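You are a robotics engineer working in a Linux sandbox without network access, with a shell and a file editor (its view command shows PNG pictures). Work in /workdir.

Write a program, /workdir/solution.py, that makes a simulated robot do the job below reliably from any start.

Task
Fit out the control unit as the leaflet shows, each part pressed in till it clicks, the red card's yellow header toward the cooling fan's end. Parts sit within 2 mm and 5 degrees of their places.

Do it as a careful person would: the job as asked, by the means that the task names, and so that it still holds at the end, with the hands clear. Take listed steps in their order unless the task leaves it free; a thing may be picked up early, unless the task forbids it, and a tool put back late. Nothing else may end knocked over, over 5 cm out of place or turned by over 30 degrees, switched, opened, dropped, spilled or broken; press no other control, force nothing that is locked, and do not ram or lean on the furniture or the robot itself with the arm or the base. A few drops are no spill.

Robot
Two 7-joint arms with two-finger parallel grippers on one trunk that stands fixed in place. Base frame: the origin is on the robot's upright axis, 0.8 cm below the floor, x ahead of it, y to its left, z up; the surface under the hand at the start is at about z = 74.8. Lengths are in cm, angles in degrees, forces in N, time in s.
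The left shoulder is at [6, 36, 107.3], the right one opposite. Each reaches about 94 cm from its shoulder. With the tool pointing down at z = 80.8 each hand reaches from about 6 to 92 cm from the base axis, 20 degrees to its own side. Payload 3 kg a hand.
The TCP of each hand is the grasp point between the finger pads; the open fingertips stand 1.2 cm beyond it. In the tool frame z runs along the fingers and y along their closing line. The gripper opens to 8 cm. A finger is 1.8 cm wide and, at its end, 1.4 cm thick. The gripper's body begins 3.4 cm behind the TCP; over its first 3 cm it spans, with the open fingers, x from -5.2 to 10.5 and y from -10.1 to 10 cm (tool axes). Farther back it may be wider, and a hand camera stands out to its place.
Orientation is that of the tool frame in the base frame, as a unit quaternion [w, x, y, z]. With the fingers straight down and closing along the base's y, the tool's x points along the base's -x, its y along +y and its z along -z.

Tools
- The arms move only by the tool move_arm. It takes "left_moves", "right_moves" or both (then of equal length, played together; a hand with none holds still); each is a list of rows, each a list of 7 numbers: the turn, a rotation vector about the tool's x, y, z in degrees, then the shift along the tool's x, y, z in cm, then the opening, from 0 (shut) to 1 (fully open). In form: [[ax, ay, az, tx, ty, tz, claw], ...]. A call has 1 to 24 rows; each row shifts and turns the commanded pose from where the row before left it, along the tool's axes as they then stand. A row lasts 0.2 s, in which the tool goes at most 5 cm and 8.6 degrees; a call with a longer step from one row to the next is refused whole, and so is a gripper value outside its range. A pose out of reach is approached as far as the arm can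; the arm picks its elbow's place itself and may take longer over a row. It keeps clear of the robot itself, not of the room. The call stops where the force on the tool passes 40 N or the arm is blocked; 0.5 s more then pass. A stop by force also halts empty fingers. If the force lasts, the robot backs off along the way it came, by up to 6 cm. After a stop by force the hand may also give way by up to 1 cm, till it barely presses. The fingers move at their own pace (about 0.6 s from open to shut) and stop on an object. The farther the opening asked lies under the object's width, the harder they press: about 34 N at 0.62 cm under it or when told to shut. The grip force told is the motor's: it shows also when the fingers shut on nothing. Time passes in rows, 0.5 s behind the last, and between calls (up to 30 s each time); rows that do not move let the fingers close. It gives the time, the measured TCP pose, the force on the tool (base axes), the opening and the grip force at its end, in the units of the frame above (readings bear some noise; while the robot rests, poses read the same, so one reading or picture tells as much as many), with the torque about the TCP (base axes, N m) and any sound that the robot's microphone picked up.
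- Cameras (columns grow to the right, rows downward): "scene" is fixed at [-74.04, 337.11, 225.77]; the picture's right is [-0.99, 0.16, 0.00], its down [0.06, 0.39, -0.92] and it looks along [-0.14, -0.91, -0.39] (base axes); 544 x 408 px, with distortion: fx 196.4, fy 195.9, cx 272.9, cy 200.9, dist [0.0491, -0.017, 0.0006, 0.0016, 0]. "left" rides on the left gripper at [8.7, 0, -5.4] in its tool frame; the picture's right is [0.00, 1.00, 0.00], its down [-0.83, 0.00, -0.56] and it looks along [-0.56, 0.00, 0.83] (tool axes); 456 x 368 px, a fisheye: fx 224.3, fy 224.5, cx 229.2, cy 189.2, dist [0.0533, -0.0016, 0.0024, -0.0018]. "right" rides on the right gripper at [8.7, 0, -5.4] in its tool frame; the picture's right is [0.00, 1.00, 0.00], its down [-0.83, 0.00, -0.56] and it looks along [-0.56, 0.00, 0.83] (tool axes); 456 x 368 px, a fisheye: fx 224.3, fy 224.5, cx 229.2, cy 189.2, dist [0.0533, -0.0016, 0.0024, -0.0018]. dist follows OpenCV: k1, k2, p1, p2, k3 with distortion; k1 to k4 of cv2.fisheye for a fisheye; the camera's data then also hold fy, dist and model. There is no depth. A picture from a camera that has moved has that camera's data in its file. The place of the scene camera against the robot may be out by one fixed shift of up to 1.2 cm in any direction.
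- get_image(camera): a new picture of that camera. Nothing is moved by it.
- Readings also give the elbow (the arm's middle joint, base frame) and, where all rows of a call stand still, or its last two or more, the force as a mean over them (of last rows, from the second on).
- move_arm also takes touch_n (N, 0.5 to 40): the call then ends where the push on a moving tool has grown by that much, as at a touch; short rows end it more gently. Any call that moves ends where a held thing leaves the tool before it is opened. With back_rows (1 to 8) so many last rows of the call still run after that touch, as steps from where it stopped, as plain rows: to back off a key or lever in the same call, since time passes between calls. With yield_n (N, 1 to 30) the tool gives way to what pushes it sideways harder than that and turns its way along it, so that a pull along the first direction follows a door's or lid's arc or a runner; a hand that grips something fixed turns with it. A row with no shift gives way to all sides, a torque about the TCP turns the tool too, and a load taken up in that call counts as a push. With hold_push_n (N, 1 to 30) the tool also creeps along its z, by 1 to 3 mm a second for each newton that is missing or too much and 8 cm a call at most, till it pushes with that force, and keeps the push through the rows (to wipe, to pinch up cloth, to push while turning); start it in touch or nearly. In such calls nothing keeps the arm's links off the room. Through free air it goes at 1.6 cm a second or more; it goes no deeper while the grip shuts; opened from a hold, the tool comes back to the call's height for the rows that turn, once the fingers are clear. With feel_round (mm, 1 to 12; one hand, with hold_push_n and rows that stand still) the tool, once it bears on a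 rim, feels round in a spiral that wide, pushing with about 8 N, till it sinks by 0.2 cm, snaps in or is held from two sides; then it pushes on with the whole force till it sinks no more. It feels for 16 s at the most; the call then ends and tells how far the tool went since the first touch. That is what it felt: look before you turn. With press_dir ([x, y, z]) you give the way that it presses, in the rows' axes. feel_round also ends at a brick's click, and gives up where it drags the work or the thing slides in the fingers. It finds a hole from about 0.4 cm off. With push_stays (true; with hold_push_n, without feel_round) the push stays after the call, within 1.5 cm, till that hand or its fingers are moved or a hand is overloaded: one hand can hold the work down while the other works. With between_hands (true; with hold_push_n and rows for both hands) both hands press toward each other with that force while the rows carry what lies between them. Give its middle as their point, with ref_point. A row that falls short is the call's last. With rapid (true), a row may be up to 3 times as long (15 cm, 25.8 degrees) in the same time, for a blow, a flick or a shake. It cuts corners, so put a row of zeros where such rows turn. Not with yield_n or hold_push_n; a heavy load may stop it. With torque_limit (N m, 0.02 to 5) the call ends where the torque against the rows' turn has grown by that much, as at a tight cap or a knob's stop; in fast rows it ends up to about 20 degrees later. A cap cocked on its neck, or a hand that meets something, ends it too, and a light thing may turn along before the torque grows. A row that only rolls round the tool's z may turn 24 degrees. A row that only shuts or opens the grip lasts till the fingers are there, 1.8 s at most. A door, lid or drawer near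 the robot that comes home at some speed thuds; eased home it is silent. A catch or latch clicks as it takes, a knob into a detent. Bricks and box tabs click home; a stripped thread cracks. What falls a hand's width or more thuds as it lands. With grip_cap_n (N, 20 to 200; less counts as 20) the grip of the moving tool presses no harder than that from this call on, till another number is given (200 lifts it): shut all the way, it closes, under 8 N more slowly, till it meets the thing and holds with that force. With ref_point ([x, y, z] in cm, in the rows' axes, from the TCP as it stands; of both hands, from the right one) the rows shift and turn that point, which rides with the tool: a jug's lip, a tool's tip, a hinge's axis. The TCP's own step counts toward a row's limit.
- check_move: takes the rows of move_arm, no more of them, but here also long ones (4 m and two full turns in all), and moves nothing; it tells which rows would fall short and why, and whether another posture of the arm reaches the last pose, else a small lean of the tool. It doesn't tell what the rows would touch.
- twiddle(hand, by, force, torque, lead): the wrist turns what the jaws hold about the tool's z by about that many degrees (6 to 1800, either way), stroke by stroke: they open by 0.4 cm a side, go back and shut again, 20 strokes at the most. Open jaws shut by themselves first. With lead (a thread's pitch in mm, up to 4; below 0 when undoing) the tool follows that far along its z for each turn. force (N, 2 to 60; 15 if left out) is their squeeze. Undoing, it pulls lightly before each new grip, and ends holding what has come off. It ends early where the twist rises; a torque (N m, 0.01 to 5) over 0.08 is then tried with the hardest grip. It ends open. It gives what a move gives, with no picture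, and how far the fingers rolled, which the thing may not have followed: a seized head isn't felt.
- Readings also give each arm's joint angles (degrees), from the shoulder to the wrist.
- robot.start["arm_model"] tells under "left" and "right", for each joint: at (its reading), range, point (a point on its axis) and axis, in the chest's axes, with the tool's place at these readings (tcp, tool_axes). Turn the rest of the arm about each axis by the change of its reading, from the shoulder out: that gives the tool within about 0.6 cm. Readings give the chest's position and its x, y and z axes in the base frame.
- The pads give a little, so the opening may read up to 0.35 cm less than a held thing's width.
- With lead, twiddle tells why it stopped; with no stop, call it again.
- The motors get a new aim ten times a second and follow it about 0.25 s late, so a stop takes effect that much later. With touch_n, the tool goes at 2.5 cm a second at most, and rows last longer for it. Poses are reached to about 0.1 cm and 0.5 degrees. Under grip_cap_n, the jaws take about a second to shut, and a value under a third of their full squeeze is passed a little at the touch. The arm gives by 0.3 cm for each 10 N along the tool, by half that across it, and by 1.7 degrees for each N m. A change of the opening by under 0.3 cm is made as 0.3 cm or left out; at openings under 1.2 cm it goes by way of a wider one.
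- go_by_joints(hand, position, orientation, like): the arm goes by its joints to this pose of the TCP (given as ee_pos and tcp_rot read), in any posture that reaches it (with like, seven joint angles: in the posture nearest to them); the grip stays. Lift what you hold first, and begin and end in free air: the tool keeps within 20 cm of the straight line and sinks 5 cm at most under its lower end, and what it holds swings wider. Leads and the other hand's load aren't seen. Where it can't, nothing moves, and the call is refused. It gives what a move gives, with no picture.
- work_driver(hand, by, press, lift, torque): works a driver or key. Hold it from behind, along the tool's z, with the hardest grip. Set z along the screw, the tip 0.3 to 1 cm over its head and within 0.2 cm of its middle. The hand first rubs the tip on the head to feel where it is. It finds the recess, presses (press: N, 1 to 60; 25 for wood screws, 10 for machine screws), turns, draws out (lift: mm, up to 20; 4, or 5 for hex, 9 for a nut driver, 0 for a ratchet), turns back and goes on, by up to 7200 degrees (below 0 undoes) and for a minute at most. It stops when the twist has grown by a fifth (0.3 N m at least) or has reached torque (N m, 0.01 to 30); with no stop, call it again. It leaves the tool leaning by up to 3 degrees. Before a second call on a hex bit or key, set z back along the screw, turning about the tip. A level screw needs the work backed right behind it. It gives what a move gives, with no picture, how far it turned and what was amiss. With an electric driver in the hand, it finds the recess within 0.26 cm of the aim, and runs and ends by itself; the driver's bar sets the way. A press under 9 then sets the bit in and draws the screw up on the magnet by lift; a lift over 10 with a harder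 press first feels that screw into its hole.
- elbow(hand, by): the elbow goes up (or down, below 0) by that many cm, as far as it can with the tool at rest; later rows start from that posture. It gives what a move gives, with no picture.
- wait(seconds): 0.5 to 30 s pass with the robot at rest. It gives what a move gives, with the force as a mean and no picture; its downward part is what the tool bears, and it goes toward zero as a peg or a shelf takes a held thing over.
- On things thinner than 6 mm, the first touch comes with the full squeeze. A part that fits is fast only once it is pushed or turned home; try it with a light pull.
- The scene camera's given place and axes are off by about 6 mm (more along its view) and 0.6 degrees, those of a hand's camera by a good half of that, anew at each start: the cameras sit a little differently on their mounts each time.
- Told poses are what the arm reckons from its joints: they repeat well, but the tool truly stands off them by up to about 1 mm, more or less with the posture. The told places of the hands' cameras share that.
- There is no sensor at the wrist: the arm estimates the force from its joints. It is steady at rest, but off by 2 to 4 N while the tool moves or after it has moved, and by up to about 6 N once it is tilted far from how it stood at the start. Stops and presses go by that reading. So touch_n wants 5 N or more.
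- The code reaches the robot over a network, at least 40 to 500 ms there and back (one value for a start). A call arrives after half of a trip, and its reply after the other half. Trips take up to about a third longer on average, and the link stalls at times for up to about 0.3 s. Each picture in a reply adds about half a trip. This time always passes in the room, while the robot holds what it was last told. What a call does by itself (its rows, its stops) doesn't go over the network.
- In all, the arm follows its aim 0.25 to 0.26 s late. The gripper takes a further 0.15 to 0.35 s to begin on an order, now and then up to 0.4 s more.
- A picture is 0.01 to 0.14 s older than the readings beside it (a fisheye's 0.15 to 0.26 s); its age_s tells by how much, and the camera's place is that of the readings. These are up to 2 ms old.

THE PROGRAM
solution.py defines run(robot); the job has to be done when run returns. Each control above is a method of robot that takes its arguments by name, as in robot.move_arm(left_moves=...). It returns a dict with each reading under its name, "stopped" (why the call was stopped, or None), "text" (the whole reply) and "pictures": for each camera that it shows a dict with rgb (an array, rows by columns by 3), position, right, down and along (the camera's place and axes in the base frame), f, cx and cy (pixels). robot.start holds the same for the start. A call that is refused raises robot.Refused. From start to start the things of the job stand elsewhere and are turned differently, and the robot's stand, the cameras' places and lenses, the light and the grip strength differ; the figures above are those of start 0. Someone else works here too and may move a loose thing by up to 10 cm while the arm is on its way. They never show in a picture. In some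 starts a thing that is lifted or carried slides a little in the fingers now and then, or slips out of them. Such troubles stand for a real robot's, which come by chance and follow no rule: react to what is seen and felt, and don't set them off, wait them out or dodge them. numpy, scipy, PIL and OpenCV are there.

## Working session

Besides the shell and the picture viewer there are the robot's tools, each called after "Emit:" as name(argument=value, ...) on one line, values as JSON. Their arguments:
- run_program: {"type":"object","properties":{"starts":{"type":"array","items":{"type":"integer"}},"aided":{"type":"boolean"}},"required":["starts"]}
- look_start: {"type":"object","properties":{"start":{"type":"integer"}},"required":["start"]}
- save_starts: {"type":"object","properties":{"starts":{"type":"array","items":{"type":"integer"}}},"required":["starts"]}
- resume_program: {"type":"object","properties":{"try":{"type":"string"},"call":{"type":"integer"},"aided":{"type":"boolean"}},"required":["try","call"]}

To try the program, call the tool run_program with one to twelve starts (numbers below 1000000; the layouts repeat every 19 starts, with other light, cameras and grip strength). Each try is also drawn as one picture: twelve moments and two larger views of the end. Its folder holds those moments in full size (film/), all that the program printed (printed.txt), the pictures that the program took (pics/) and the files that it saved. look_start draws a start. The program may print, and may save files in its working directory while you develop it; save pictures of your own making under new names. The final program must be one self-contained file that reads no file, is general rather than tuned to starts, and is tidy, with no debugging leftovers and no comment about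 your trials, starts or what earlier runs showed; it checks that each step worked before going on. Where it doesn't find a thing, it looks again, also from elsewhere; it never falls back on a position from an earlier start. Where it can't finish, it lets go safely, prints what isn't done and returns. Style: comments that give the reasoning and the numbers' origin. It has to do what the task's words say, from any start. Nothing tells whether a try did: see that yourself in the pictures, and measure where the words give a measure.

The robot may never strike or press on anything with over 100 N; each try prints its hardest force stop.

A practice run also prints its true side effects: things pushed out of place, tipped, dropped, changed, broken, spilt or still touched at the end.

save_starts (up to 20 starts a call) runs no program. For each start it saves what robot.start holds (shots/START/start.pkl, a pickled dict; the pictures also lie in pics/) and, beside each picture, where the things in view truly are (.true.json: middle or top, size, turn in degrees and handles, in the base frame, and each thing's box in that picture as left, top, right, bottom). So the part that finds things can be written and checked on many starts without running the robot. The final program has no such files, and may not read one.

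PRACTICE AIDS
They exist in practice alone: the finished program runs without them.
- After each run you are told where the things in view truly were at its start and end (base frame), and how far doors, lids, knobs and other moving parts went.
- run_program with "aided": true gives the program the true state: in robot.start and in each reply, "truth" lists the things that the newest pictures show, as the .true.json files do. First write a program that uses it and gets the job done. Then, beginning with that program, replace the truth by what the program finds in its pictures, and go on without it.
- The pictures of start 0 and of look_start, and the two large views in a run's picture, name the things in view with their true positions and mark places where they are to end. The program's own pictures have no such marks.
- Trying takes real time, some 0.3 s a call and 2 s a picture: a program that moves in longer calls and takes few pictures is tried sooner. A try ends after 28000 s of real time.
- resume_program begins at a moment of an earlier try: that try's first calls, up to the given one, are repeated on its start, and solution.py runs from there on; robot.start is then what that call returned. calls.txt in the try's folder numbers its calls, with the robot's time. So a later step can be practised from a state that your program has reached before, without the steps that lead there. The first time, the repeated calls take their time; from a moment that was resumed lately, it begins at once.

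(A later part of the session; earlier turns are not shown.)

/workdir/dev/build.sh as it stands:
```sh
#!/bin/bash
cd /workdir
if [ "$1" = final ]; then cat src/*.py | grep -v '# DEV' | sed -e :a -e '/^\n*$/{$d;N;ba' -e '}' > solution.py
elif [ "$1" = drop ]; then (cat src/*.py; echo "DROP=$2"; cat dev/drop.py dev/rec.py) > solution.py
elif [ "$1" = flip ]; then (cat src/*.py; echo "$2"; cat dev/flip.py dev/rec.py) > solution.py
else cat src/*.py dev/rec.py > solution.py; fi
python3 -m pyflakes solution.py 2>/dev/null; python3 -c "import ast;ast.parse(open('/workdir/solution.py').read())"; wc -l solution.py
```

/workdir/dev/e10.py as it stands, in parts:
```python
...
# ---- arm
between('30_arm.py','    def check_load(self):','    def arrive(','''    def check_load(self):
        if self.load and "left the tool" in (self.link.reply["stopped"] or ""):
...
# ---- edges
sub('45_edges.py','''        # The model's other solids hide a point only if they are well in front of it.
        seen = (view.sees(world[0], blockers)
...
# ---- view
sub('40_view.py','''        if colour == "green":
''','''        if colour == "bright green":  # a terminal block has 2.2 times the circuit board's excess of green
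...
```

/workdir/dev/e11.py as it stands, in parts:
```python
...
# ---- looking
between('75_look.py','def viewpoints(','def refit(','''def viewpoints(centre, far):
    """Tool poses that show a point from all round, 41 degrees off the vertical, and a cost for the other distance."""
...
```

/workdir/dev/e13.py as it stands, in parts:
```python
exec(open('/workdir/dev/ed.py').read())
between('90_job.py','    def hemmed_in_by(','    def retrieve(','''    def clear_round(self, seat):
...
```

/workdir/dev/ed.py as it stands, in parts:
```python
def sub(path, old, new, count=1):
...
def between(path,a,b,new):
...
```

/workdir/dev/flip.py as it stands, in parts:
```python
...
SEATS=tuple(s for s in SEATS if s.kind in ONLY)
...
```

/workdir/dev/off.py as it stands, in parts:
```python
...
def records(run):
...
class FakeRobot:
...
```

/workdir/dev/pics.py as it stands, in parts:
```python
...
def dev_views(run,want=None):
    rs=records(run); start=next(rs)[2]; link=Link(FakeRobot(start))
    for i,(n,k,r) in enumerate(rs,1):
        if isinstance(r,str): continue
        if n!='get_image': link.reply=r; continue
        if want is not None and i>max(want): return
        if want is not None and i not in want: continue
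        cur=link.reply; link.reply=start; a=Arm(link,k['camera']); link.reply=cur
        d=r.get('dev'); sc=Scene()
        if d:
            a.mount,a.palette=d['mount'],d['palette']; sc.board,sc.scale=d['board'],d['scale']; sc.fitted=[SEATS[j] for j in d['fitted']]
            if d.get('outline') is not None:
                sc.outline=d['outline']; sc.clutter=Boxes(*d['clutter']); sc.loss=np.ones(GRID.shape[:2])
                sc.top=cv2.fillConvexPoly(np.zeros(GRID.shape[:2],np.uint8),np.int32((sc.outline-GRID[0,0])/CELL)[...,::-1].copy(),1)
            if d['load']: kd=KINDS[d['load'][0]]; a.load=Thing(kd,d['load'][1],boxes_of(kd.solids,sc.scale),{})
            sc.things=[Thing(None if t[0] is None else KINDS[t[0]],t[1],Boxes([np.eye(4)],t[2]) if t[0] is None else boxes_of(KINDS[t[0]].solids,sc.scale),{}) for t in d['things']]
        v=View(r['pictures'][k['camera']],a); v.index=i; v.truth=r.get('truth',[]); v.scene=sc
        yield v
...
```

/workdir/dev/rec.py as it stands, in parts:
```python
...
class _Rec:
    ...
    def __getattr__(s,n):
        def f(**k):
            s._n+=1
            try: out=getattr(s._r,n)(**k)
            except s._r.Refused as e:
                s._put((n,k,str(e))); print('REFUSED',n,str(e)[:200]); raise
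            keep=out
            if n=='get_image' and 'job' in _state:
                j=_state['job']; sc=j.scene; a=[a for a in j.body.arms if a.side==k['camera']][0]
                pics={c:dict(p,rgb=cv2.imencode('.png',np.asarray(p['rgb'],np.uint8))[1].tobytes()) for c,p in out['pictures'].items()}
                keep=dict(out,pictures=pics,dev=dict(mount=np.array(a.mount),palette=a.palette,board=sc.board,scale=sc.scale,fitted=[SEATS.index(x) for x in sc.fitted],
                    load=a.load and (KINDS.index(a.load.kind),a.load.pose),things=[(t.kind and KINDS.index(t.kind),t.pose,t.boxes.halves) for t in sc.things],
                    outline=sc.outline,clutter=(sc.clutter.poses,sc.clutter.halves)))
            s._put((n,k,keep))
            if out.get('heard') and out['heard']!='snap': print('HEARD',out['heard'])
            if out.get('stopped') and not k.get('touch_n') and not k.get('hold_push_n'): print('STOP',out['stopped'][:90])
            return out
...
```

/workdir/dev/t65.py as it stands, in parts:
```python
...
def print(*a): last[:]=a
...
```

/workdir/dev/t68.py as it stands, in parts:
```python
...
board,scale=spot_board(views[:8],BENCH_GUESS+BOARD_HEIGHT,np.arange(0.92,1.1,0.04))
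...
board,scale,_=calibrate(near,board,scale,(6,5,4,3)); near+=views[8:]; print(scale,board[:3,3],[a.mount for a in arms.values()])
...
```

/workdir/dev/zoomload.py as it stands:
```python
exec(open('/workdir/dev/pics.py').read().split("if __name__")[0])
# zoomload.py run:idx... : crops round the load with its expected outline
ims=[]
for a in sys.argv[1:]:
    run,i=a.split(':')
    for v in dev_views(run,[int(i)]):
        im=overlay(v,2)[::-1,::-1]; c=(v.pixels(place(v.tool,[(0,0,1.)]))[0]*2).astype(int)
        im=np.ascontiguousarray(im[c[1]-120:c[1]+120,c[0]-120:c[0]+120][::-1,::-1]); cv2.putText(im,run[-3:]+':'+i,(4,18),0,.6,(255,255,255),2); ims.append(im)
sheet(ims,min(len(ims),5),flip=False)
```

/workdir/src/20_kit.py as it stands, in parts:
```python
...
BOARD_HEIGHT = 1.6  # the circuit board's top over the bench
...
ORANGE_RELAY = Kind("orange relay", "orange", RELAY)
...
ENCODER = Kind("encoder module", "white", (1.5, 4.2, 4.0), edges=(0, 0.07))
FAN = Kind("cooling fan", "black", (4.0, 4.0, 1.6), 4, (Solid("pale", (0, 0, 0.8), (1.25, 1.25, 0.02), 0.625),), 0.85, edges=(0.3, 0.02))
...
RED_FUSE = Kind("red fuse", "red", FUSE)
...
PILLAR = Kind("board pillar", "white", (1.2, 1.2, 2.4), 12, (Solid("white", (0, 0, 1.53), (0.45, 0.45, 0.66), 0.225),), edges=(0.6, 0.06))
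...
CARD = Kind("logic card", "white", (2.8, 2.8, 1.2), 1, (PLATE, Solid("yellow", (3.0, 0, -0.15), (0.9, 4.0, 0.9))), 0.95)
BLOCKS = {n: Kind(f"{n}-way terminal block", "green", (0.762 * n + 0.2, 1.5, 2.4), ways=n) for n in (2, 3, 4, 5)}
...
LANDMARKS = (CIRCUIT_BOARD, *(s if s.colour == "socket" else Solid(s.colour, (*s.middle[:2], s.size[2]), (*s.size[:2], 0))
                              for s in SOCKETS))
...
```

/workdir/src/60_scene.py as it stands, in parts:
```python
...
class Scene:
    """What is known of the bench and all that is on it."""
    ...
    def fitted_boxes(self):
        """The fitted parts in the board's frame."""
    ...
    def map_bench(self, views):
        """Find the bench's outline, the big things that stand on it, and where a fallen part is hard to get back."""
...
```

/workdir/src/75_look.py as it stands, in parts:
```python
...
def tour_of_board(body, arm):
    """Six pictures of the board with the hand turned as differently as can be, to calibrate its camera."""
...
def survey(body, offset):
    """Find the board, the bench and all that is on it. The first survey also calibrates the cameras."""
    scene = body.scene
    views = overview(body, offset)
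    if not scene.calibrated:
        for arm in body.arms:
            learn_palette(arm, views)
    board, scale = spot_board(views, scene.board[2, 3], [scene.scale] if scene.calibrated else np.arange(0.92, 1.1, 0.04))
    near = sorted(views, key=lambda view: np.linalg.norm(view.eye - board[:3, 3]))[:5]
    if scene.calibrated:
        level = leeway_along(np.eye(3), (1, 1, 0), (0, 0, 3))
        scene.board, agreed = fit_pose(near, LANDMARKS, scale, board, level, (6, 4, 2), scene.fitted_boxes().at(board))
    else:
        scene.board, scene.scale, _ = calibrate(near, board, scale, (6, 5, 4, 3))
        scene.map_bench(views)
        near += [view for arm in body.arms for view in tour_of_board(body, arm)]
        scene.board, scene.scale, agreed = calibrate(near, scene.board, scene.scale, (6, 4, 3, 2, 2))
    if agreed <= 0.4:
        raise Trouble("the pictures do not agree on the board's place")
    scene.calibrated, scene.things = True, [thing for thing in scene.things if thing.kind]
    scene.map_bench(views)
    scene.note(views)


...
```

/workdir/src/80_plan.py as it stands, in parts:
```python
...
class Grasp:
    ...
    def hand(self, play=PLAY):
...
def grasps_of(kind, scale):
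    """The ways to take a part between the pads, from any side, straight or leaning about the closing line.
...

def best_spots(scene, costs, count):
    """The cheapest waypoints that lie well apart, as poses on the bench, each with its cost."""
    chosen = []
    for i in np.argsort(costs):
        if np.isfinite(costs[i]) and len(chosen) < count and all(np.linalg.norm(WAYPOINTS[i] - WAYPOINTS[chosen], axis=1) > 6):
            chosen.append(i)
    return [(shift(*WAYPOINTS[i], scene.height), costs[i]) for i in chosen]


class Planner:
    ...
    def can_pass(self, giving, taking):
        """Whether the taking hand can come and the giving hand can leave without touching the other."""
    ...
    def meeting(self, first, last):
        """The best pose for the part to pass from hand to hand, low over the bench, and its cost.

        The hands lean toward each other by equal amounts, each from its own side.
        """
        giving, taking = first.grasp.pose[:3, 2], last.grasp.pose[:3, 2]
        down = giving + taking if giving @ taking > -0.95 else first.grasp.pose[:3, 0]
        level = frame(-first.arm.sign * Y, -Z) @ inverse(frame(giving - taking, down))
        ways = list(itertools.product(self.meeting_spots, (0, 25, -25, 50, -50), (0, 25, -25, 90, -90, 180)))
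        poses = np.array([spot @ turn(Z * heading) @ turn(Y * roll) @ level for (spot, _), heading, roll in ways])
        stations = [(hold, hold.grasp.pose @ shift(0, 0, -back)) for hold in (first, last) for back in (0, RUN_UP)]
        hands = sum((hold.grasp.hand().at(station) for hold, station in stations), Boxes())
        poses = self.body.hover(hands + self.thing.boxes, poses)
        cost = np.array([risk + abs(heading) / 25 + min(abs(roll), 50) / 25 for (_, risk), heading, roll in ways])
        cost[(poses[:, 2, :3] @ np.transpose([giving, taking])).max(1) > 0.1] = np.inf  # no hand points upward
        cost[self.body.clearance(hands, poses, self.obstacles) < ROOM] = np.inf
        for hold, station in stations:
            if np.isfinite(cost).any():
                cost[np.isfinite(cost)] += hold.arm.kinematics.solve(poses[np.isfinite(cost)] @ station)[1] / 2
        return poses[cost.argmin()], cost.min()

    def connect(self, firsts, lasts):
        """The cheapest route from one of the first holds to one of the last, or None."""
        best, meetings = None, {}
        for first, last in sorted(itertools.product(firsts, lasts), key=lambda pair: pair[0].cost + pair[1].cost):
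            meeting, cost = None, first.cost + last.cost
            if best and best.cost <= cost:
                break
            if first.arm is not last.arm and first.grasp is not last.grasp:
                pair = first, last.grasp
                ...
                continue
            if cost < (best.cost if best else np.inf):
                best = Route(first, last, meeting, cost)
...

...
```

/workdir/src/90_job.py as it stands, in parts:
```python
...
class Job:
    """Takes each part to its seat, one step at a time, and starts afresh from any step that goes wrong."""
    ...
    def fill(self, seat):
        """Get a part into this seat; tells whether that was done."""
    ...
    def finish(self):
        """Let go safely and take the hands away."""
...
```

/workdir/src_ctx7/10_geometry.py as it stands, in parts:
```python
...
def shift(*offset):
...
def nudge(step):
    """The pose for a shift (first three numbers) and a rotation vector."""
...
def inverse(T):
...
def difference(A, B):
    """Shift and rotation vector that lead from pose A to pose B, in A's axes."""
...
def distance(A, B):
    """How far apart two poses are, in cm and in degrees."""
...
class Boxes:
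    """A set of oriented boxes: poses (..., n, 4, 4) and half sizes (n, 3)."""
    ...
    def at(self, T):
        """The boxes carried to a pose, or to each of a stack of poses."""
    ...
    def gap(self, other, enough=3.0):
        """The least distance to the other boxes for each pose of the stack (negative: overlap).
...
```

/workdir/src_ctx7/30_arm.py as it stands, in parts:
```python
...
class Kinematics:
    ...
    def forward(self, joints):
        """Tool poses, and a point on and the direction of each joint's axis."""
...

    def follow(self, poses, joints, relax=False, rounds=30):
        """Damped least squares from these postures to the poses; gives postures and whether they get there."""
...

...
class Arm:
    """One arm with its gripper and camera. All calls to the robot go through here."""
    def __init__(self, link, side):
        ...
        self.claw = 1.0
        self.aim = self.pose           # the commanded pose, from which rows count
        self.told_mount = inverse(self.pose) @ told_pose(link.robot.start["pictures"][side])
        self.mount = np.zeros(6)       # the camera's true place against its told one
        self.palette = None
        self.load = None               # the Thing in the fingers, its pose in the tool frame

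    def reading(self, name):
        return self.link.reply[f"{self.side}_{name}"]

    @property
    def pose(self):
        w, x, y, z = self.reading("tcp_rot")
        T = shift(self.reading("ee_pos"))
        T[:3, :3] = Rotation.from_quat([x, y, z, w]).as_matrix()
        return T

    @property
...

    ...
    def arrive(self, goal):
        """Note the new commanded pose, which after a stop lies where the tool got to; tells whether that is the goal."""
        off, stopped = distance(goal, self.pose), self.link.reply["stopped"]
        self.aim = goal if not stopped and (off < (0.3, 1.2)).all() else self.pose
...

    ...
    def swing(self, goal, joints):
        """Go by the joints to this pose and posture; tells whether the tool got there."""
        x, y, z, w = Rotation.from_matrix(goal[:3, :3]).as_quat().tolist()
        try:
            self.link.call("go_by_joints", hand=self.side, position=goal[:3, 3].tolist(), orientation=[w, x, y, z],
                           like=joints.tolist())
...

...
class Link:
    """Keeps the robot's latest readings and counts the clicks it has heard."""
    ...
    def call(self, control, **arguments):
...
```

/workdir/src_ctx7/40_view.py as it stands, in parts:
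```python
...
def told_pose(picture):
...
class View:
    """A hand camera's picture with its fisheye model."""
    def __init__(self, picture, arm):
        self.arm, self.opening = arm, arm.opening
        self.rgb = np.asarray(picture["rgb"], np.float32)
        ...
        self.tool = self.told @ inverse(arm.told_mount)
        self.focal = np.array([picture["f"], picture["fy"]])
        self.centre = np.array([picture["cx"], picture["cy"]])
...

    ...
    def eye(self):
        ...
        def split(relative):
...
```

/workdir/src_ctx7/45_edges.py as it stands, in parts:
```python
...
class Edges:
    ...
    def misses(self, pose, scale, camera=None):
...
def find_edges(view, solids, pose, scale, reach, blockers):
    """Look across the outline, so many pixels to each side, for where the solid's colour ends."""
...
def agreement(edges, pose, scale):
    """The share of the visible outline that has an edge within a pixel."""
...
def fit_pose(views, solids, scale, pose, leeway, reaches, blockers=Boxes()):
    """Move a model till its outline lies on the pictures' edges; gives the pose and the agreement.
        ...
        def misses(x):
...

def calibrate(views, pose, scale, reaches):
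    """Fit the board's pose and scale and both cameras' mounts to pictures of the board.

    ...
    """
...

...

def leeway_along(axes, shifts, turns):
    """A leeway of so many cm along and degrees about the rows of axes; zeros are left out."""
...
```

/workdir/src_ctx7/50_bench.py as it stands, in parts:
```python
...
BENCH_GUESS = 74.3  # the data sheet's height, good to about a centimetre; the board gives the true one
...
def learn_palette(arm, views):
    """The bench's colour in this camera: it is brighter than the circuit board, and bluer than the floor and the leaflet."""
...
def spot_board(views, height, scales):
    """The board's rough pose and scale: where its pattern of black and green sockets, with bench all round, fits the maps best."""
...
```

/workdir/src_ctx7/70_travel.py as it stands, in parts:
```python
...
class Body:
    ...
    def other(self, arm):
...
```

```bash
cd /workdir && cat >> dev/t68.py <<'E'
for v in near:
    if v.arm.side=='left' and v.index>25: continue
    p,ag=fit_pose([v],LANDMARKS,scale,board,leeway_along(np.eye(3),(.5,.5,.3),(0,0,1)),(5,3,2))
    print('V',v.index,v.arm.side,round(ag,2),p[:3,3]-board[:3,3],difference(board,p)[5].round(2),v.eye,v.pose[:3,2])
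E
python3 dev/t68.py | grep V; python3 dev/calls.py 022_start158 44 64 | cut -c1-80; grep " board 0" runs/022_start158/log.txt | cut -c1-60 | tr '\n' '|'
```

```text
V 14 left 0.96 [ 0.04 -0.06 -0.09] 0.11 [ 57.97  14.26 112.02] [ 0.42  0.   -0.91]
V 21 right 0.9 [ 0.02  0.1  -0.09] -0.21 [ 57.75 -13.69 112.63] [ 0.42 -0.   -0.91]
V 9 left 0.96 [ 0.01 -0.03 -0.04] 0.13 [ 43.88  14.26 112.02] [ 0.31  0.   -0.95]
V 6 right 0.96 [-0.   -0.03 -0.07] -0.12 [ 43.77 -13.69 112.68] [ 0.31 -0.   -0.95]
V 19 left 0.99 [ 0.06 -0.06 -0.22] 0.08 [ 57.87  42.27 111.96] [ 0.42  0.   -0.91]
V 25 left 0.92 [ 0.04 -0.05  0.03] 0.07 [58.63  3.93 97.71] [ 0.01  0.07 -1.  ]
V 46 right 0.85 [-0.04  0.1  -0.02] -0.22 [74.37  1.23 92.37] [-0.79  0.01 -0.62]
V 49 right 0.95 [-0.16  0.09 -0.1 ] -0.14 [56.09  2.07 98.32] [-0.07  0.03 -1.  ]
V 52 right 0.89 [-0.12  0.12 -0.04] -0.34 [56.3  -8.61 96.09] [ 0.11  0.58 -0.81]
V 55 right 0.86 [-0.05  0.14 -0.07] -0.14 [60.81  1.14 98.43] [ 0.07 -0.03 -1.  ]
V 58 right 0.88 [-0.05  0.02 -0.06] -0.14 [58.28 -0.87 98.43] [-0.02 -0.07 -1.  ]
V 64 right 0.96 [-0.09  0.16 -0.05] -0.31 [43.62  7.31 92.28] [ 0.74 -0.28 -0.61]
44 move r 1 {} t 84.7 [63.93, 1.58, 89.39] F [-0.7, -1.4, -0.3] o 8.0  
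45 wait r 0 {} t 86.3 [63.93, 1.58, 89.39] F [-0.7, -1.4, -0.4] o 8.0  
46 image right
47 move r 12 {} t 90.0 [51.65, 4.02, 88.6] F [-0.9, -1.0, 0.6] o 8.0  
48 wait r 0 {} t 91.6 [51.65, 4.04, 88.6] F [-0.8, -1.3, 0.5] o 8.0  
49 image right
50 move r 13 {} t 95.6 [58.24, 0.42, 90.41] F [-1.1, -0.6, 0.9] o 8.0  
51 wait r 0 {} t 97.1 [58.24, 0.44, 90.42] F [-1.2, -0.5, 0.8] o 8.0  
52 image right
53 move r 16 {} t 101.7 [65.2, -0.81, 88.72] F [-1.2, -1.7, -0.6] o 8.0  
54 wait r 0 {} t 103.2 [65.19, -0.82, 88.7] F [-1.4, -1.7, -0.8] o 8.0  
55 image right
56 move r 13 {} t 107.2 [57.14, -5.47, 88.7] F [-0.1, -0.5, 0.8] o 8.0  
57 wait r 0 {} t 108.8 [57.16, -5.5, 88.68] F [-0.3, -1.1, 0.6] o 8.0  
58 image right
59 move r 14 {} t 112.9 [53.28, 3.53, 89.46] F [-1.7, -0.8, 1.0] o 8.0  
60 move r 2 {} t 114.2 [53.32, 3.44, 94.48] F [-1.4, 0.0, -1.7] o 8.0  
61 go_b r 0 {} t 116.5 [53.3, 3.38, 94.39] F [-1.8, -0.2, 0.6] o 8.0  
62 move r 2 {} t 117.7 [53.32, 3.45, 89.29] F [-0.5, -0.1, 0.2] o 8.0  
63 wait r 0 {} t 119.2 [53.33, 3.44, 89.33] F [-0.4, 0.0, 0.0] o 8.0  
64 image right
[156]    board 0.9 [-0.08 -0.2  -0.05  0.    0.   -0.27]|[195]    board 0.84 [ 0.01  0.01 -0.03  0.    0.   -0.07]|[234]    board 0.8 [-0.    0.01 -0.02  0.    0.   -0.04]|[269]    board 0.86 [0.14 0.22 0.02 0.   0.   0.49]|[337]    board 0.98 [ 0.07 -0.11  0.    0.    0.    0.04]|[369]    board 0.96 [-0.3  -0.14 -0.04  0.    0.   -0.46]|[405]    board 0.92 [ 0.09 -0.02 -0.07  0.    0.   -0.  ]|[442]    board 0.91 [0.12 0.25 0.04 0.   0.   0.31]|[475]    board 0.91 [ 0.05 -0.    0.01  0.    0.    0.02]|[520]    board 0.84 [-0.11 -0.06  0.04  0.    0.   -0.29]|[557]    board 0.9 [ 0.01 -0.09 -0.04  0.    0.    0.02]|[591]    board 0.87 [0.09 0.13 0.03 0.   0.   0.18]|[618]    board 0.88 [-0.14 -0.17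  0.02  0.    0.   -0.32]|[652]    board 0.97 [ 0.04 -0.03 -0.05  0.    0.    0.08]|[688]    board 0.93 [0.03 0.21 0.04 0.   0.   0.31]|[724]    board 0.95 [-0.03 -0.17  0.    0.    0.   -0.22]|[758]    board 0.83 [-0.08 -0.03 -0.04  0.    0.    0.05]|
```

```bash
cd /workdir && cat > dev/t70.py <<'E'
import os; os.environ['OMP_NUM_THREADS']=os.environ['OPENBLAS_NUM_THREADS']='1'
exec(open('/workdir/dev/pics.py').read().split("if __name__")[0])
import re
def get(run):
    idx=[int(m) for m in re.findall(r'\[(\d+)\]\s+board 0.[6-9]',open(f'/workdir/runs/{run}/log.txt').read())]
    rs=records(run); start=next(rs)[2]; link=Link(FakeRobot(start)); arms={h:Arm(link,h) for h in('left','right')}; views=[]; test=[]
    for i,(n,k,r) in enumerate(rs,1):
        if isinstance(r,str): continue
        if n!='get_image': link.reply=r; continue
        if len(views)<20 or i in idx:
            v=View(r['pictures'][k['camera']],arms[k['camera']]); v.index=i; v.q=v.arm.joints; v.raw=v.told; v.fitted=[SEATS[j] for j in r['dev']['fitted']]; (views if len(views)<20 else test).append(v)
    return arms,views,test
for run in sys.argv[1:]:
    arms,views,test=get(run); A=list(arms.values())
    for a in A: learn_palette(a,views[:8])
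    import builtins; print=lambda *a:None
    board,scale=spot_board(views[:8],BENCH_GUESS+BOARD_HEIGHT,np.arange(0.92,1.1,0.04)); print=builtins.print
    near=sorted(views[:8],key=lambda v:np.linalg.norm(v.eye-board[:3,3]))[:5]
    board,scale,_=calibrate(near,board,scale,(6,5,4,3)); near+=views[8:]
    B0,S0,ag=calibrate(near,board,scale,(6,4,3)); M0=[a.mount for a in A]; out=[]
    for model,sig in (('none',1),('rigid',1),('joint',.03),('joint',.07),('joint',.15)):
        def corr(v,b):
            if model=='none': return np.eye(4)
            if model=='rigid': return B0@nudge(b[:6]*.1)@inverse(B0)
            t,u=v.arm.kinematics.forward([v.q,v.q+sig*b])[0]; return u@inverse(t)
        pose,scale=B0,S0; P={a:np.r_[m,np.zeros(7)] for a,m in zip(A,M0)}; doubt=np.r_[.25,.25,.5,.4,.4,.4,np.ones(7)]
        def apply():
            for a in A: a.mount=P[a][:6]
            for v in near+test: v.told=corr(v,P[v.arm][6:])@v.raw
        for reach in (3,2):
            apply(); edges=[find_edges(v,LANDMARKS,pose,scale,reach,Boxes()) for v in near]
            un=lambda x:(pose@nudge([*x[:3],0,0,x[3]]),x[4],dict(zip(A,x[5:].reshape(2,-1))))
            def mis(x):
                b,s,m=un(x); return np.concatenate([e.misses(b,s,corr(e.view,m[e.view.arm][6:])@e.view.raw@nudge(m[e.view.arm][:6])) for e in edges]+[np.tile(k/doubt/4,40) for k in m.values()])
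            pose,scale,P=un(least_squares(mis,np.r_[0,0,0,0,scale,P[A[0]],P[A[1]]],loss='cauchy',f_scale=reach/3,x_scale='jac',max_nfev=6).x)
        apply(); D=[]
        for v in test:
            sc=Scene(); sc.fitted,sc.scale=v.fitted,scale
            p,_=fit_pose([v],LANDMARKS,scale,pose,leeway_along(np.eye(3),(.5,.5,.3),(0,0,1)),(5,2),sc.fitted_boxes().at(pose)); D.append(difference(pose,p)[[0,1,2,5]])
        d=abs(np.diff(D,axis=0)); out.append(f"{model}{sig} {min(agreement([e],pose,scale) for e in edges):.2f} {np.median(np.linalg.norm(d[:,:3],axis=1)):.3f} {np.median(d[:,3]):.2f}")
    print(run[9:],' | '.join(out),P[A[0]][6:]*sig,flush=True)
E
python3 dev/t70.py 022_start158 022_start150 022_start125 023_start63 > /tmp/a.txt & python3 dev/t70.py 023_start61 023_start58 023_start74 022_start105; wait; cat /tmp/a.txt
```

```text
61 none1 0.84 0.045 0.04 | rigid1 0.86 0.042 0.03 | joint0.03 0.87 0.041 0.02 | joint0.07 0.86 0.042 0.02 | joint0.15 0.86 0.044 0.02 [ 0.07 -0.02  0.02  0.02 -0.05 -0.05  0.01]
58 none1 0.86 0.054 0.05 | rigid1 0.87 0.053 0.04 | joint0.03 0.87 0.053 0.05 | joint0.07 0.87 0.056 0.05 | joint0.15 0.87 0.055 0.05 [ 0.04  0.05  0.   -0.01 -0.07 -0.02  0.03]
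74 none1 0.83 0.043 0.02 | rigid1 0.85 0.044 0.03 | joint0.03 0.85 0.044 0.03 | joint0.07 0.85 0.048 0.02 | joint0.15 0.85 0.049 0.02 [ 0.03 -0.04 -0.04  0.02  0.04  0.05  0.03]
105 none1 0.54 0.093 0.05 | rigid1 0.81 0.058 0.04 | joint0.03 0.86 0.048 0.05 | joint0.07 0.86 0.047 0.06 | joint0.15 0.87 0.042 0.05 [ 0.04  0.01 -0.12 -0.03  0.01  0.05  0.04]
158 none1 0.38 0.138 0.18 | rigid1 0.86 0.048 0.04 | joint0.03 0.87 0.031 0.04 | joint0.07 0.87 0.037 0.04 | joint0.15 0.87 0.044 0.05 [ 0.12  0.02 -0.1  -0.01 -0.    0.   -0.02]
150 none1 0.88 0.048 0.04 | rigid1 0.88 0.041 0.04 | joint0.03 0.88 0.043 0.02 | joint0.07 0.88 0.045 0.02 | joint0.15 0.88 0.047 0.02 [ 0.03 -0.03 -0.03  0.05  0.02 -0.01 -0.01]
125 none1 0.76 0.108 0.08 | rigid1 0.83 0.114 0.08 | joint0.03 0.85 0.071 0.07 | joint0.07 0.85 0.054 0.06 | joint0.15 0.85 0.049 0.05 [ 0.15  0.11 -0.21 -0.25  0.27  0.29 -0.03]
63 none1 0.87 0.058 0.03 | rigid1 0.91 0.046 0.03 | joint0.03 0.91 0.044 0.03 | joint0.07 0.91 0.045 0.03 | joint0.15 0.91 0.042 0.03 [ 0.16 -0.08 -0.18 -0.01 -0.05  0.02 -0.01]
```

```bash
cd /workdir && python3 - <<'E'
exec(open('dev/ed.py').read())
sub('30_arm.py','''    def follow(self, poses, joints''','''    def correction(self, joints, offsets):
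        """What turns a told pose into the true one in this posture, if the joints stand off their readings by so much."""
        told, true = self.forward([joints, joints + offsets])[0]
        return true @ inverse(told)

    def follow(self, poses, joints''')
between('30_arm.py','''        self.aim = self.pose           # the commanded''','''        self.palette = None''','''        self.mount = np.zeros(6)       # the camera's true place against its told one
        self.offsets = np.zeros(7)     # the joints' true angles against their told ones
        self.correction = np.eye(4)    # what these offsets come to in the present posture
        self.aim = self.pose           # the commanded pose, from which rows count
        self.told_mount = inverse(self.pose) @ told_pose(link.robot.start["pictures"][side])
''')
sub('30_arm.py','''        T[:3, :3] = Rotation.from_quat([x, y, z, w]).as_matrix()
        return T
''','''        T[:3, :3] = Rotation.from_quat([x, y, z, w]).as_matrix()
        return self.correction @ T
''')
sub('30_arm.py','''        off, stopped = distance(goal, self.pose)''','''        before, self.correction = self.correction, self.kinematics.correction(self.joints, self.offsets)
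        goal = self.correction @ inverse(before) @ goal
        off, stopped = distance(goal, self.pose)''')
sub('30_arm.py','''        x, y, z, w = Rotation.from_matrix(goal[:3, :3]).as_quat().tolist()
        try:
            self.link.call("go_by_joints", hand=self.side, position=goal[:3, 3].tolist()''','''        told = inverse(self.correction) @ goal
        x, y, z, w = Rotation.from_matrix(told[:3, :3]).as_quat().tolist()
        try:
            self.link.call("go_by_joints", hand=self.side, position=told[:3, 3].tolist()''')
between('40_view.py','''        self.arm, self.opening = arm, arm.opening''','''        self.focal =''','''        self.arm, self.joints, self.opening = arm, arm.joints, arm.opening
        self.rgb = np.asarray(picture["rgb"], np.float32)
        self.told = told_pose(picture)
        self.pose = self.true_pose(arm.mount, arm.offsets)
        self.tool = self.true_pose(np.zeros(6), arm.offsets) @ inverse(arm.told_mount)
''')
sub('40_view.py','''    @property
    def pose(self):
        return self.told @ nudge(self.arm.mount)
''','''    def true_pose(self, mount, offsets):
        return self.arm.kinematics.correction(self.joints, offsets) @ self.told @ nudge(mount)
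''')
between('45_edges.py','def calibrate(','def leeway_along','''def nearest_views(views, point):
    """All but the three pictures from farthest away, which show a thing at this point too small and aslant."""
    return sorted(views, key=lambda view: np.linalg.norm(view.eye - point))[:-3]


def calibrate(views, pose, scale, reaches):
    """Fit the board's pose and scale, the cameras' mounts and the joints' offsets to pictures of the board.

    Gives the pose, the scale and the worst picture's agreement, which is low if the board was moved meanwhile.
    """
    arms = list(dict.fromkeys(view.arm for view in views))
    # From the data sheet: so far is a mount off, and so far the joints, if the tool is off by 1 mm.
    doubt = np.r_[0.25, 0.25, 0.5, 0.4, 0.4, 0.4, [0.07] * 7]
    for reach in reaches:
        edges = [find_edges(view, LANDMARKS, pose, scale, reach, Boxes()) for view in nearest_views(views, pose[:3, 3])]

        def unpack(x):
            return pose @ nudge([*x[:3], 0, 0, x[3]]), x[4], {arm: np.split(own, [6]) for arm, own in zip(arms, np.split(x[5:], 2))}

        def misses(x):
            board, size, flaws = unpack(x)
            # The doubts go in as many small misses, which the robust loss does not discount.
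            return np.concatenate([e.misses(board, size, e.view.true_pose(*flaws[e.view.arm])) for e in edges]
                                  + [x[5:] / np.tile(doubt, 2) / 4] * 40)

        x = np.concatenate([[0, 0, 0, 0, scale], *(np.r_[arm.mount, arm.offsets] for arm in arms)])
        pose, scale, flaws = unpack(least_squares(misses, x, loss="cauchy", f_scale=reach / 3, x_scale="jac", max_nfev=10).x)
        for view in views:
            view.arm.mount, view.arm.offsets = flaws[view.arm]
            view.pose = view.true_pose(*flaws[view.arm])
    return pose, scale, min((agreement([e], pose, scale) for e in edges if e.sought > 50), default=0)


''')
between('75_look.py','''    near = sorted(views''','''    if agreed <= 0.4''','''    if scene.calibrated:
        level = leeway_along(np.eye(3), (1, 1, 0), (0, 0, 3))
        scene.board, agreed = fit_pose(nearest_views(views, board[:3, 3]), LANDMARKS, scale, board, level, (6, 4, 2),
                                       scene.fitted_boxes().at(board))
    else:
        scene.board, scene.scale, _ = calibrate(views, board, scale, (6, 5, 4, 3))
        scene.map_bench(views)
        close = [view for arm in body.arms for view in tour_of_board(body, arm)]
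        scene.board, scene.scale, agreed = calibrate(views + close, scene.board, scene.scale, (6, 4, 3, 2, 2))
        print("   calibrated", round(agreed, 2), round(scene.scale, 3))  # DEV
''')
sub('/workdir/dev/rec.py','mount=np.array(a.mount),','mount=np.array(a.mount),offsets=np.array(a.offsets),')
sub('/workdir/dev/pics.py',"a.mount,a.palette=d['mount'],d['palette'];","a.mount,a.palette=d['mount'],d['palette']; a.offsets=d.get('offsets',a.offsets);")
sub('/workdir/dev/lg.sh',"(spot|","(spot|calibrated 0.[789]|")
E
python3 dev/calls.py 022_start150 571 578; python3 dev/zoomload.py 022_start150:571 022_start150:582 022_start150:663 022_start150:674; sed -n 160,162p runs/022_start150/log.txt;  sed -n 182,184p runs/022_start150/log.txt; (python3 dev/sim.py 1504 1508 > sim/a.out 2>&1 &)
```

```text
571 image left
572 move l 12 {} t 1148.7 [48.16, 3.29, 89.94] F [0.3, -1.0, -0.9] o 3.18  
573 move r 19 {} t 1153.1 [48.02, -7.53, 95.98] F [-0.3, 0.6, 1.6] o 2.38  
574 move r 3 {} t 1154.3 [48.1, -0.62, 91.85] F [-0.2, 1.5, 1.9] o 2.38  
575 move r 7 {'touch_n': 8} t 1156.2 [48.12, 1.93, 90.37] F [-0.2, 2.2, 3.3] o 2.38  
576 move r 1 {} t 1161.8 [48.14, 1.93, 90.37] F [1.0, 2.5, 3.5] o 1.76  
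577 move r 1 {} t 1163.0 [48.13, 1.93, 90.36] F [-0.2, 2.6, 3.5] o 2.36  
578 move r 4 {} t 1164.3 [47.96, -7.51, 95.95] F [-1.6, 2.6, 2.0] o 2.36  
[583]    load left 0.61 0.61 [ 0.06 -0.   -0.07] [ 0.  -0.1 -0. ]
[609]    spot 1.34 276 1.0465373050800164
[613]    examine board pillar [ 0.97 -0.78] 0.7 0.8
[674]    load left 0.59 0.59 [ 0.02 -0.   -0.02] [-0. -0.  0.]
[699]    spot 1.35 276 1.0465373050800164
[702]    examine board pillar [ 1.12 -1.11] 0.64 0.92
```

View /workdir/view/a.png

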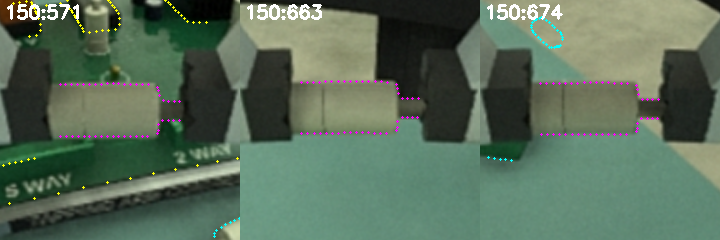

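```bash
cd /workdir && python3 - <<'E'
exec(open('dev/ed.py').read())
between('80_plan.py','    def can_pass(','    def meeting(self','''    def can_pass(self, giving, taking):
        """Whether the taking hand can come and shut, and the giving hand open and leave, without touching the other."""
        def along(grasp):
            return grasp.pose @ np.array([shift(0, 0, -back) for back in (0, 0.5, 1, 2, 4, 7)])

        return all(moving.gap((b.hand() + b.hand(0)).at(b.pose), 0.5).min() > 0.02 for a, b in ((giving, taking), (taking, giving))
                   for moving in (a.hand(0).at(a.pose), a.hand().at(along(a))))

''')
between('90_job.py','def run(robot):',None,'''def run(robot):
    job, missing = Job(robot), []
    for seat in SEATS:
        # One lost part need not hold up the rest, but the card needs all its pillars.
        hopeless = len(missing) > 1 or (seat.kind is CARD and PILLAR in missing)
        if not hopeless and job.fill(seat):
            print(f"The {seat.kind.name} is in.")
        else:
            missing.append(seat.kind)
    job.finish()
    print("Not fitted: " + ", ".join(kind.name for kind in missing) if missing else "All parts are fitted.")


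''')
E
cat > dev/t71.py <<'E'
exec(open('/workdir/dev/off.py').read())
import collections
for kind in (ORANGE_RELAY,ENCODER,FAN,RED_FUSE,PILLAR,BLOCKS[2],BLOCKS[5]):
  for scale in (.94,1.08):
    G=grasps_of(kind,scale); top=[g for g in G if g.pose[2,2]<-.7 and g.cost<1]; side=[g for g in G if g.pose[2,2]>-.7 and g.cost<1]
    along=lambda g:g.pose@np.array([shift(0,0,-b) for b in (0,.5,1,2,4,7)])
    gaps=np.array([[min(m.gap((b.hand()+b.hand(0)).at(b.pose),.5).min() for a,b in ((g,t),(t,g)) for m in (a.hand(0).at(a.pose),a.hand().at(along(a)))) for t in top] for g in side])
    print(kind.name,scale,np.histogram(gaps,[-9,.02,.06,.1,.15,.2,.3,9])[0])
E
python3 dev/t71.py; cat sim/a.out
```

```text
orange relay 0.94 [204   0   0   8   0  92 128]
orange relay 1.08 [204   0   0   8  16  76 128]
encoder module 0.94 [202   0  14   4   0  90 122]
encoder module 1.08 [216   0   0   8  16  70 122]
cooling fan 0.94 [320  24  16   0   0   0  72]
cooling fan 1.08 [328   0   8   8  16   0  72]
red fuse 0.94 [202   0   0   4  16 100 110]
red fuse 1.08 [202   0   0   6  16  74 134]
board pillar 0.94 [200   0   0   0 148  40  44]
board pillar 1.08 [200   0   0   4  16 144  68]
2-way terminal block 0.94 [202   0   2   4 150   6  68]
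2-way terminal block 1.08 [204   0   0   8  16 136  68]
5-way terminal block 0.94 [202   0   6  12  78  12 122]
5-way terminal block 1.08 [216   0   0   8  16  70 122]
```

```bash
cd /workdir && python3 - <<'E'
exec(open('dev/ed.py').read())
between('80_plan.py','    def can_pass(','    def meeting(self','')
sub('80_plan.py','''def best_spots(''','''def room_to_pass(giving, taking):
    """The least gap between the hands as one comes and shuts, and the other opens and leaves."""
    run_up = np.array([shift(0, 0, -back) for back in (0, 0.5, 1, 2, 4, 7)])
    return min(moving.gap((b.hand() + b.hand(0)).at(b.pose), 0.5).min() for a, b in ((giving, taking), (taking, giving))
               for moving in (a.hand(0).at(a.pose), a.hand().at(a.pose @ run_up)))


def best_spots(''')
sub('80_plan.py','''        giving, taking = first.grasp.pose[:3, 2], last.grasp.pose[:3, 2]
''','''        room = room_to_pass(first.grasp, last.grasp)
        if room < 0.02:
            return None, np.inf
        giving, taking = first.grasp.pose[:3, 2], last.grasp.pose[:3, 2]
''')
sub('80_plan.py',"        return poses[cost.argmin()], cost.min()\n","        return poses[cost.argmin()], cost.min() + 30 * max(0.15 - room, 0)\n")
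between('80_plan.py','''            if first.arm is not last.arm and first.grasp''','''            if cost < (best.cost''','''            if (first.arm is last.arm) != (first.grasp is last.grasp):  # a new grasp takes the other hand
                continue
            if first.arm is not last.arm:
                pair = first, last.grasp
                meetings[pair] = meetings.get(pair) or self.meeting(first, last)
                meeting, cost = meetings[pair][0], cost + meetings[pair][1]
''')
E
sleep 240; cat sim/a.out; dev/build.sh
```

```text
1504 ok 1018 159s slip slip moved slip slip | {'the board is no longer where it was': 1}
2276 solution.py
```

```bash
cd /workdir && cat sim/a.out; (nohup python3 dev/sim.py 1515 1516 1517 1518 1519 1520 510 511 512 513 514 515 1521 1522 1523 1524 1525 > sim/b.out 2>&1 &)
```

```text
1504 ok 1018 159s slip slip moved slip slip | {'the board is no longer where it was': 1}
```

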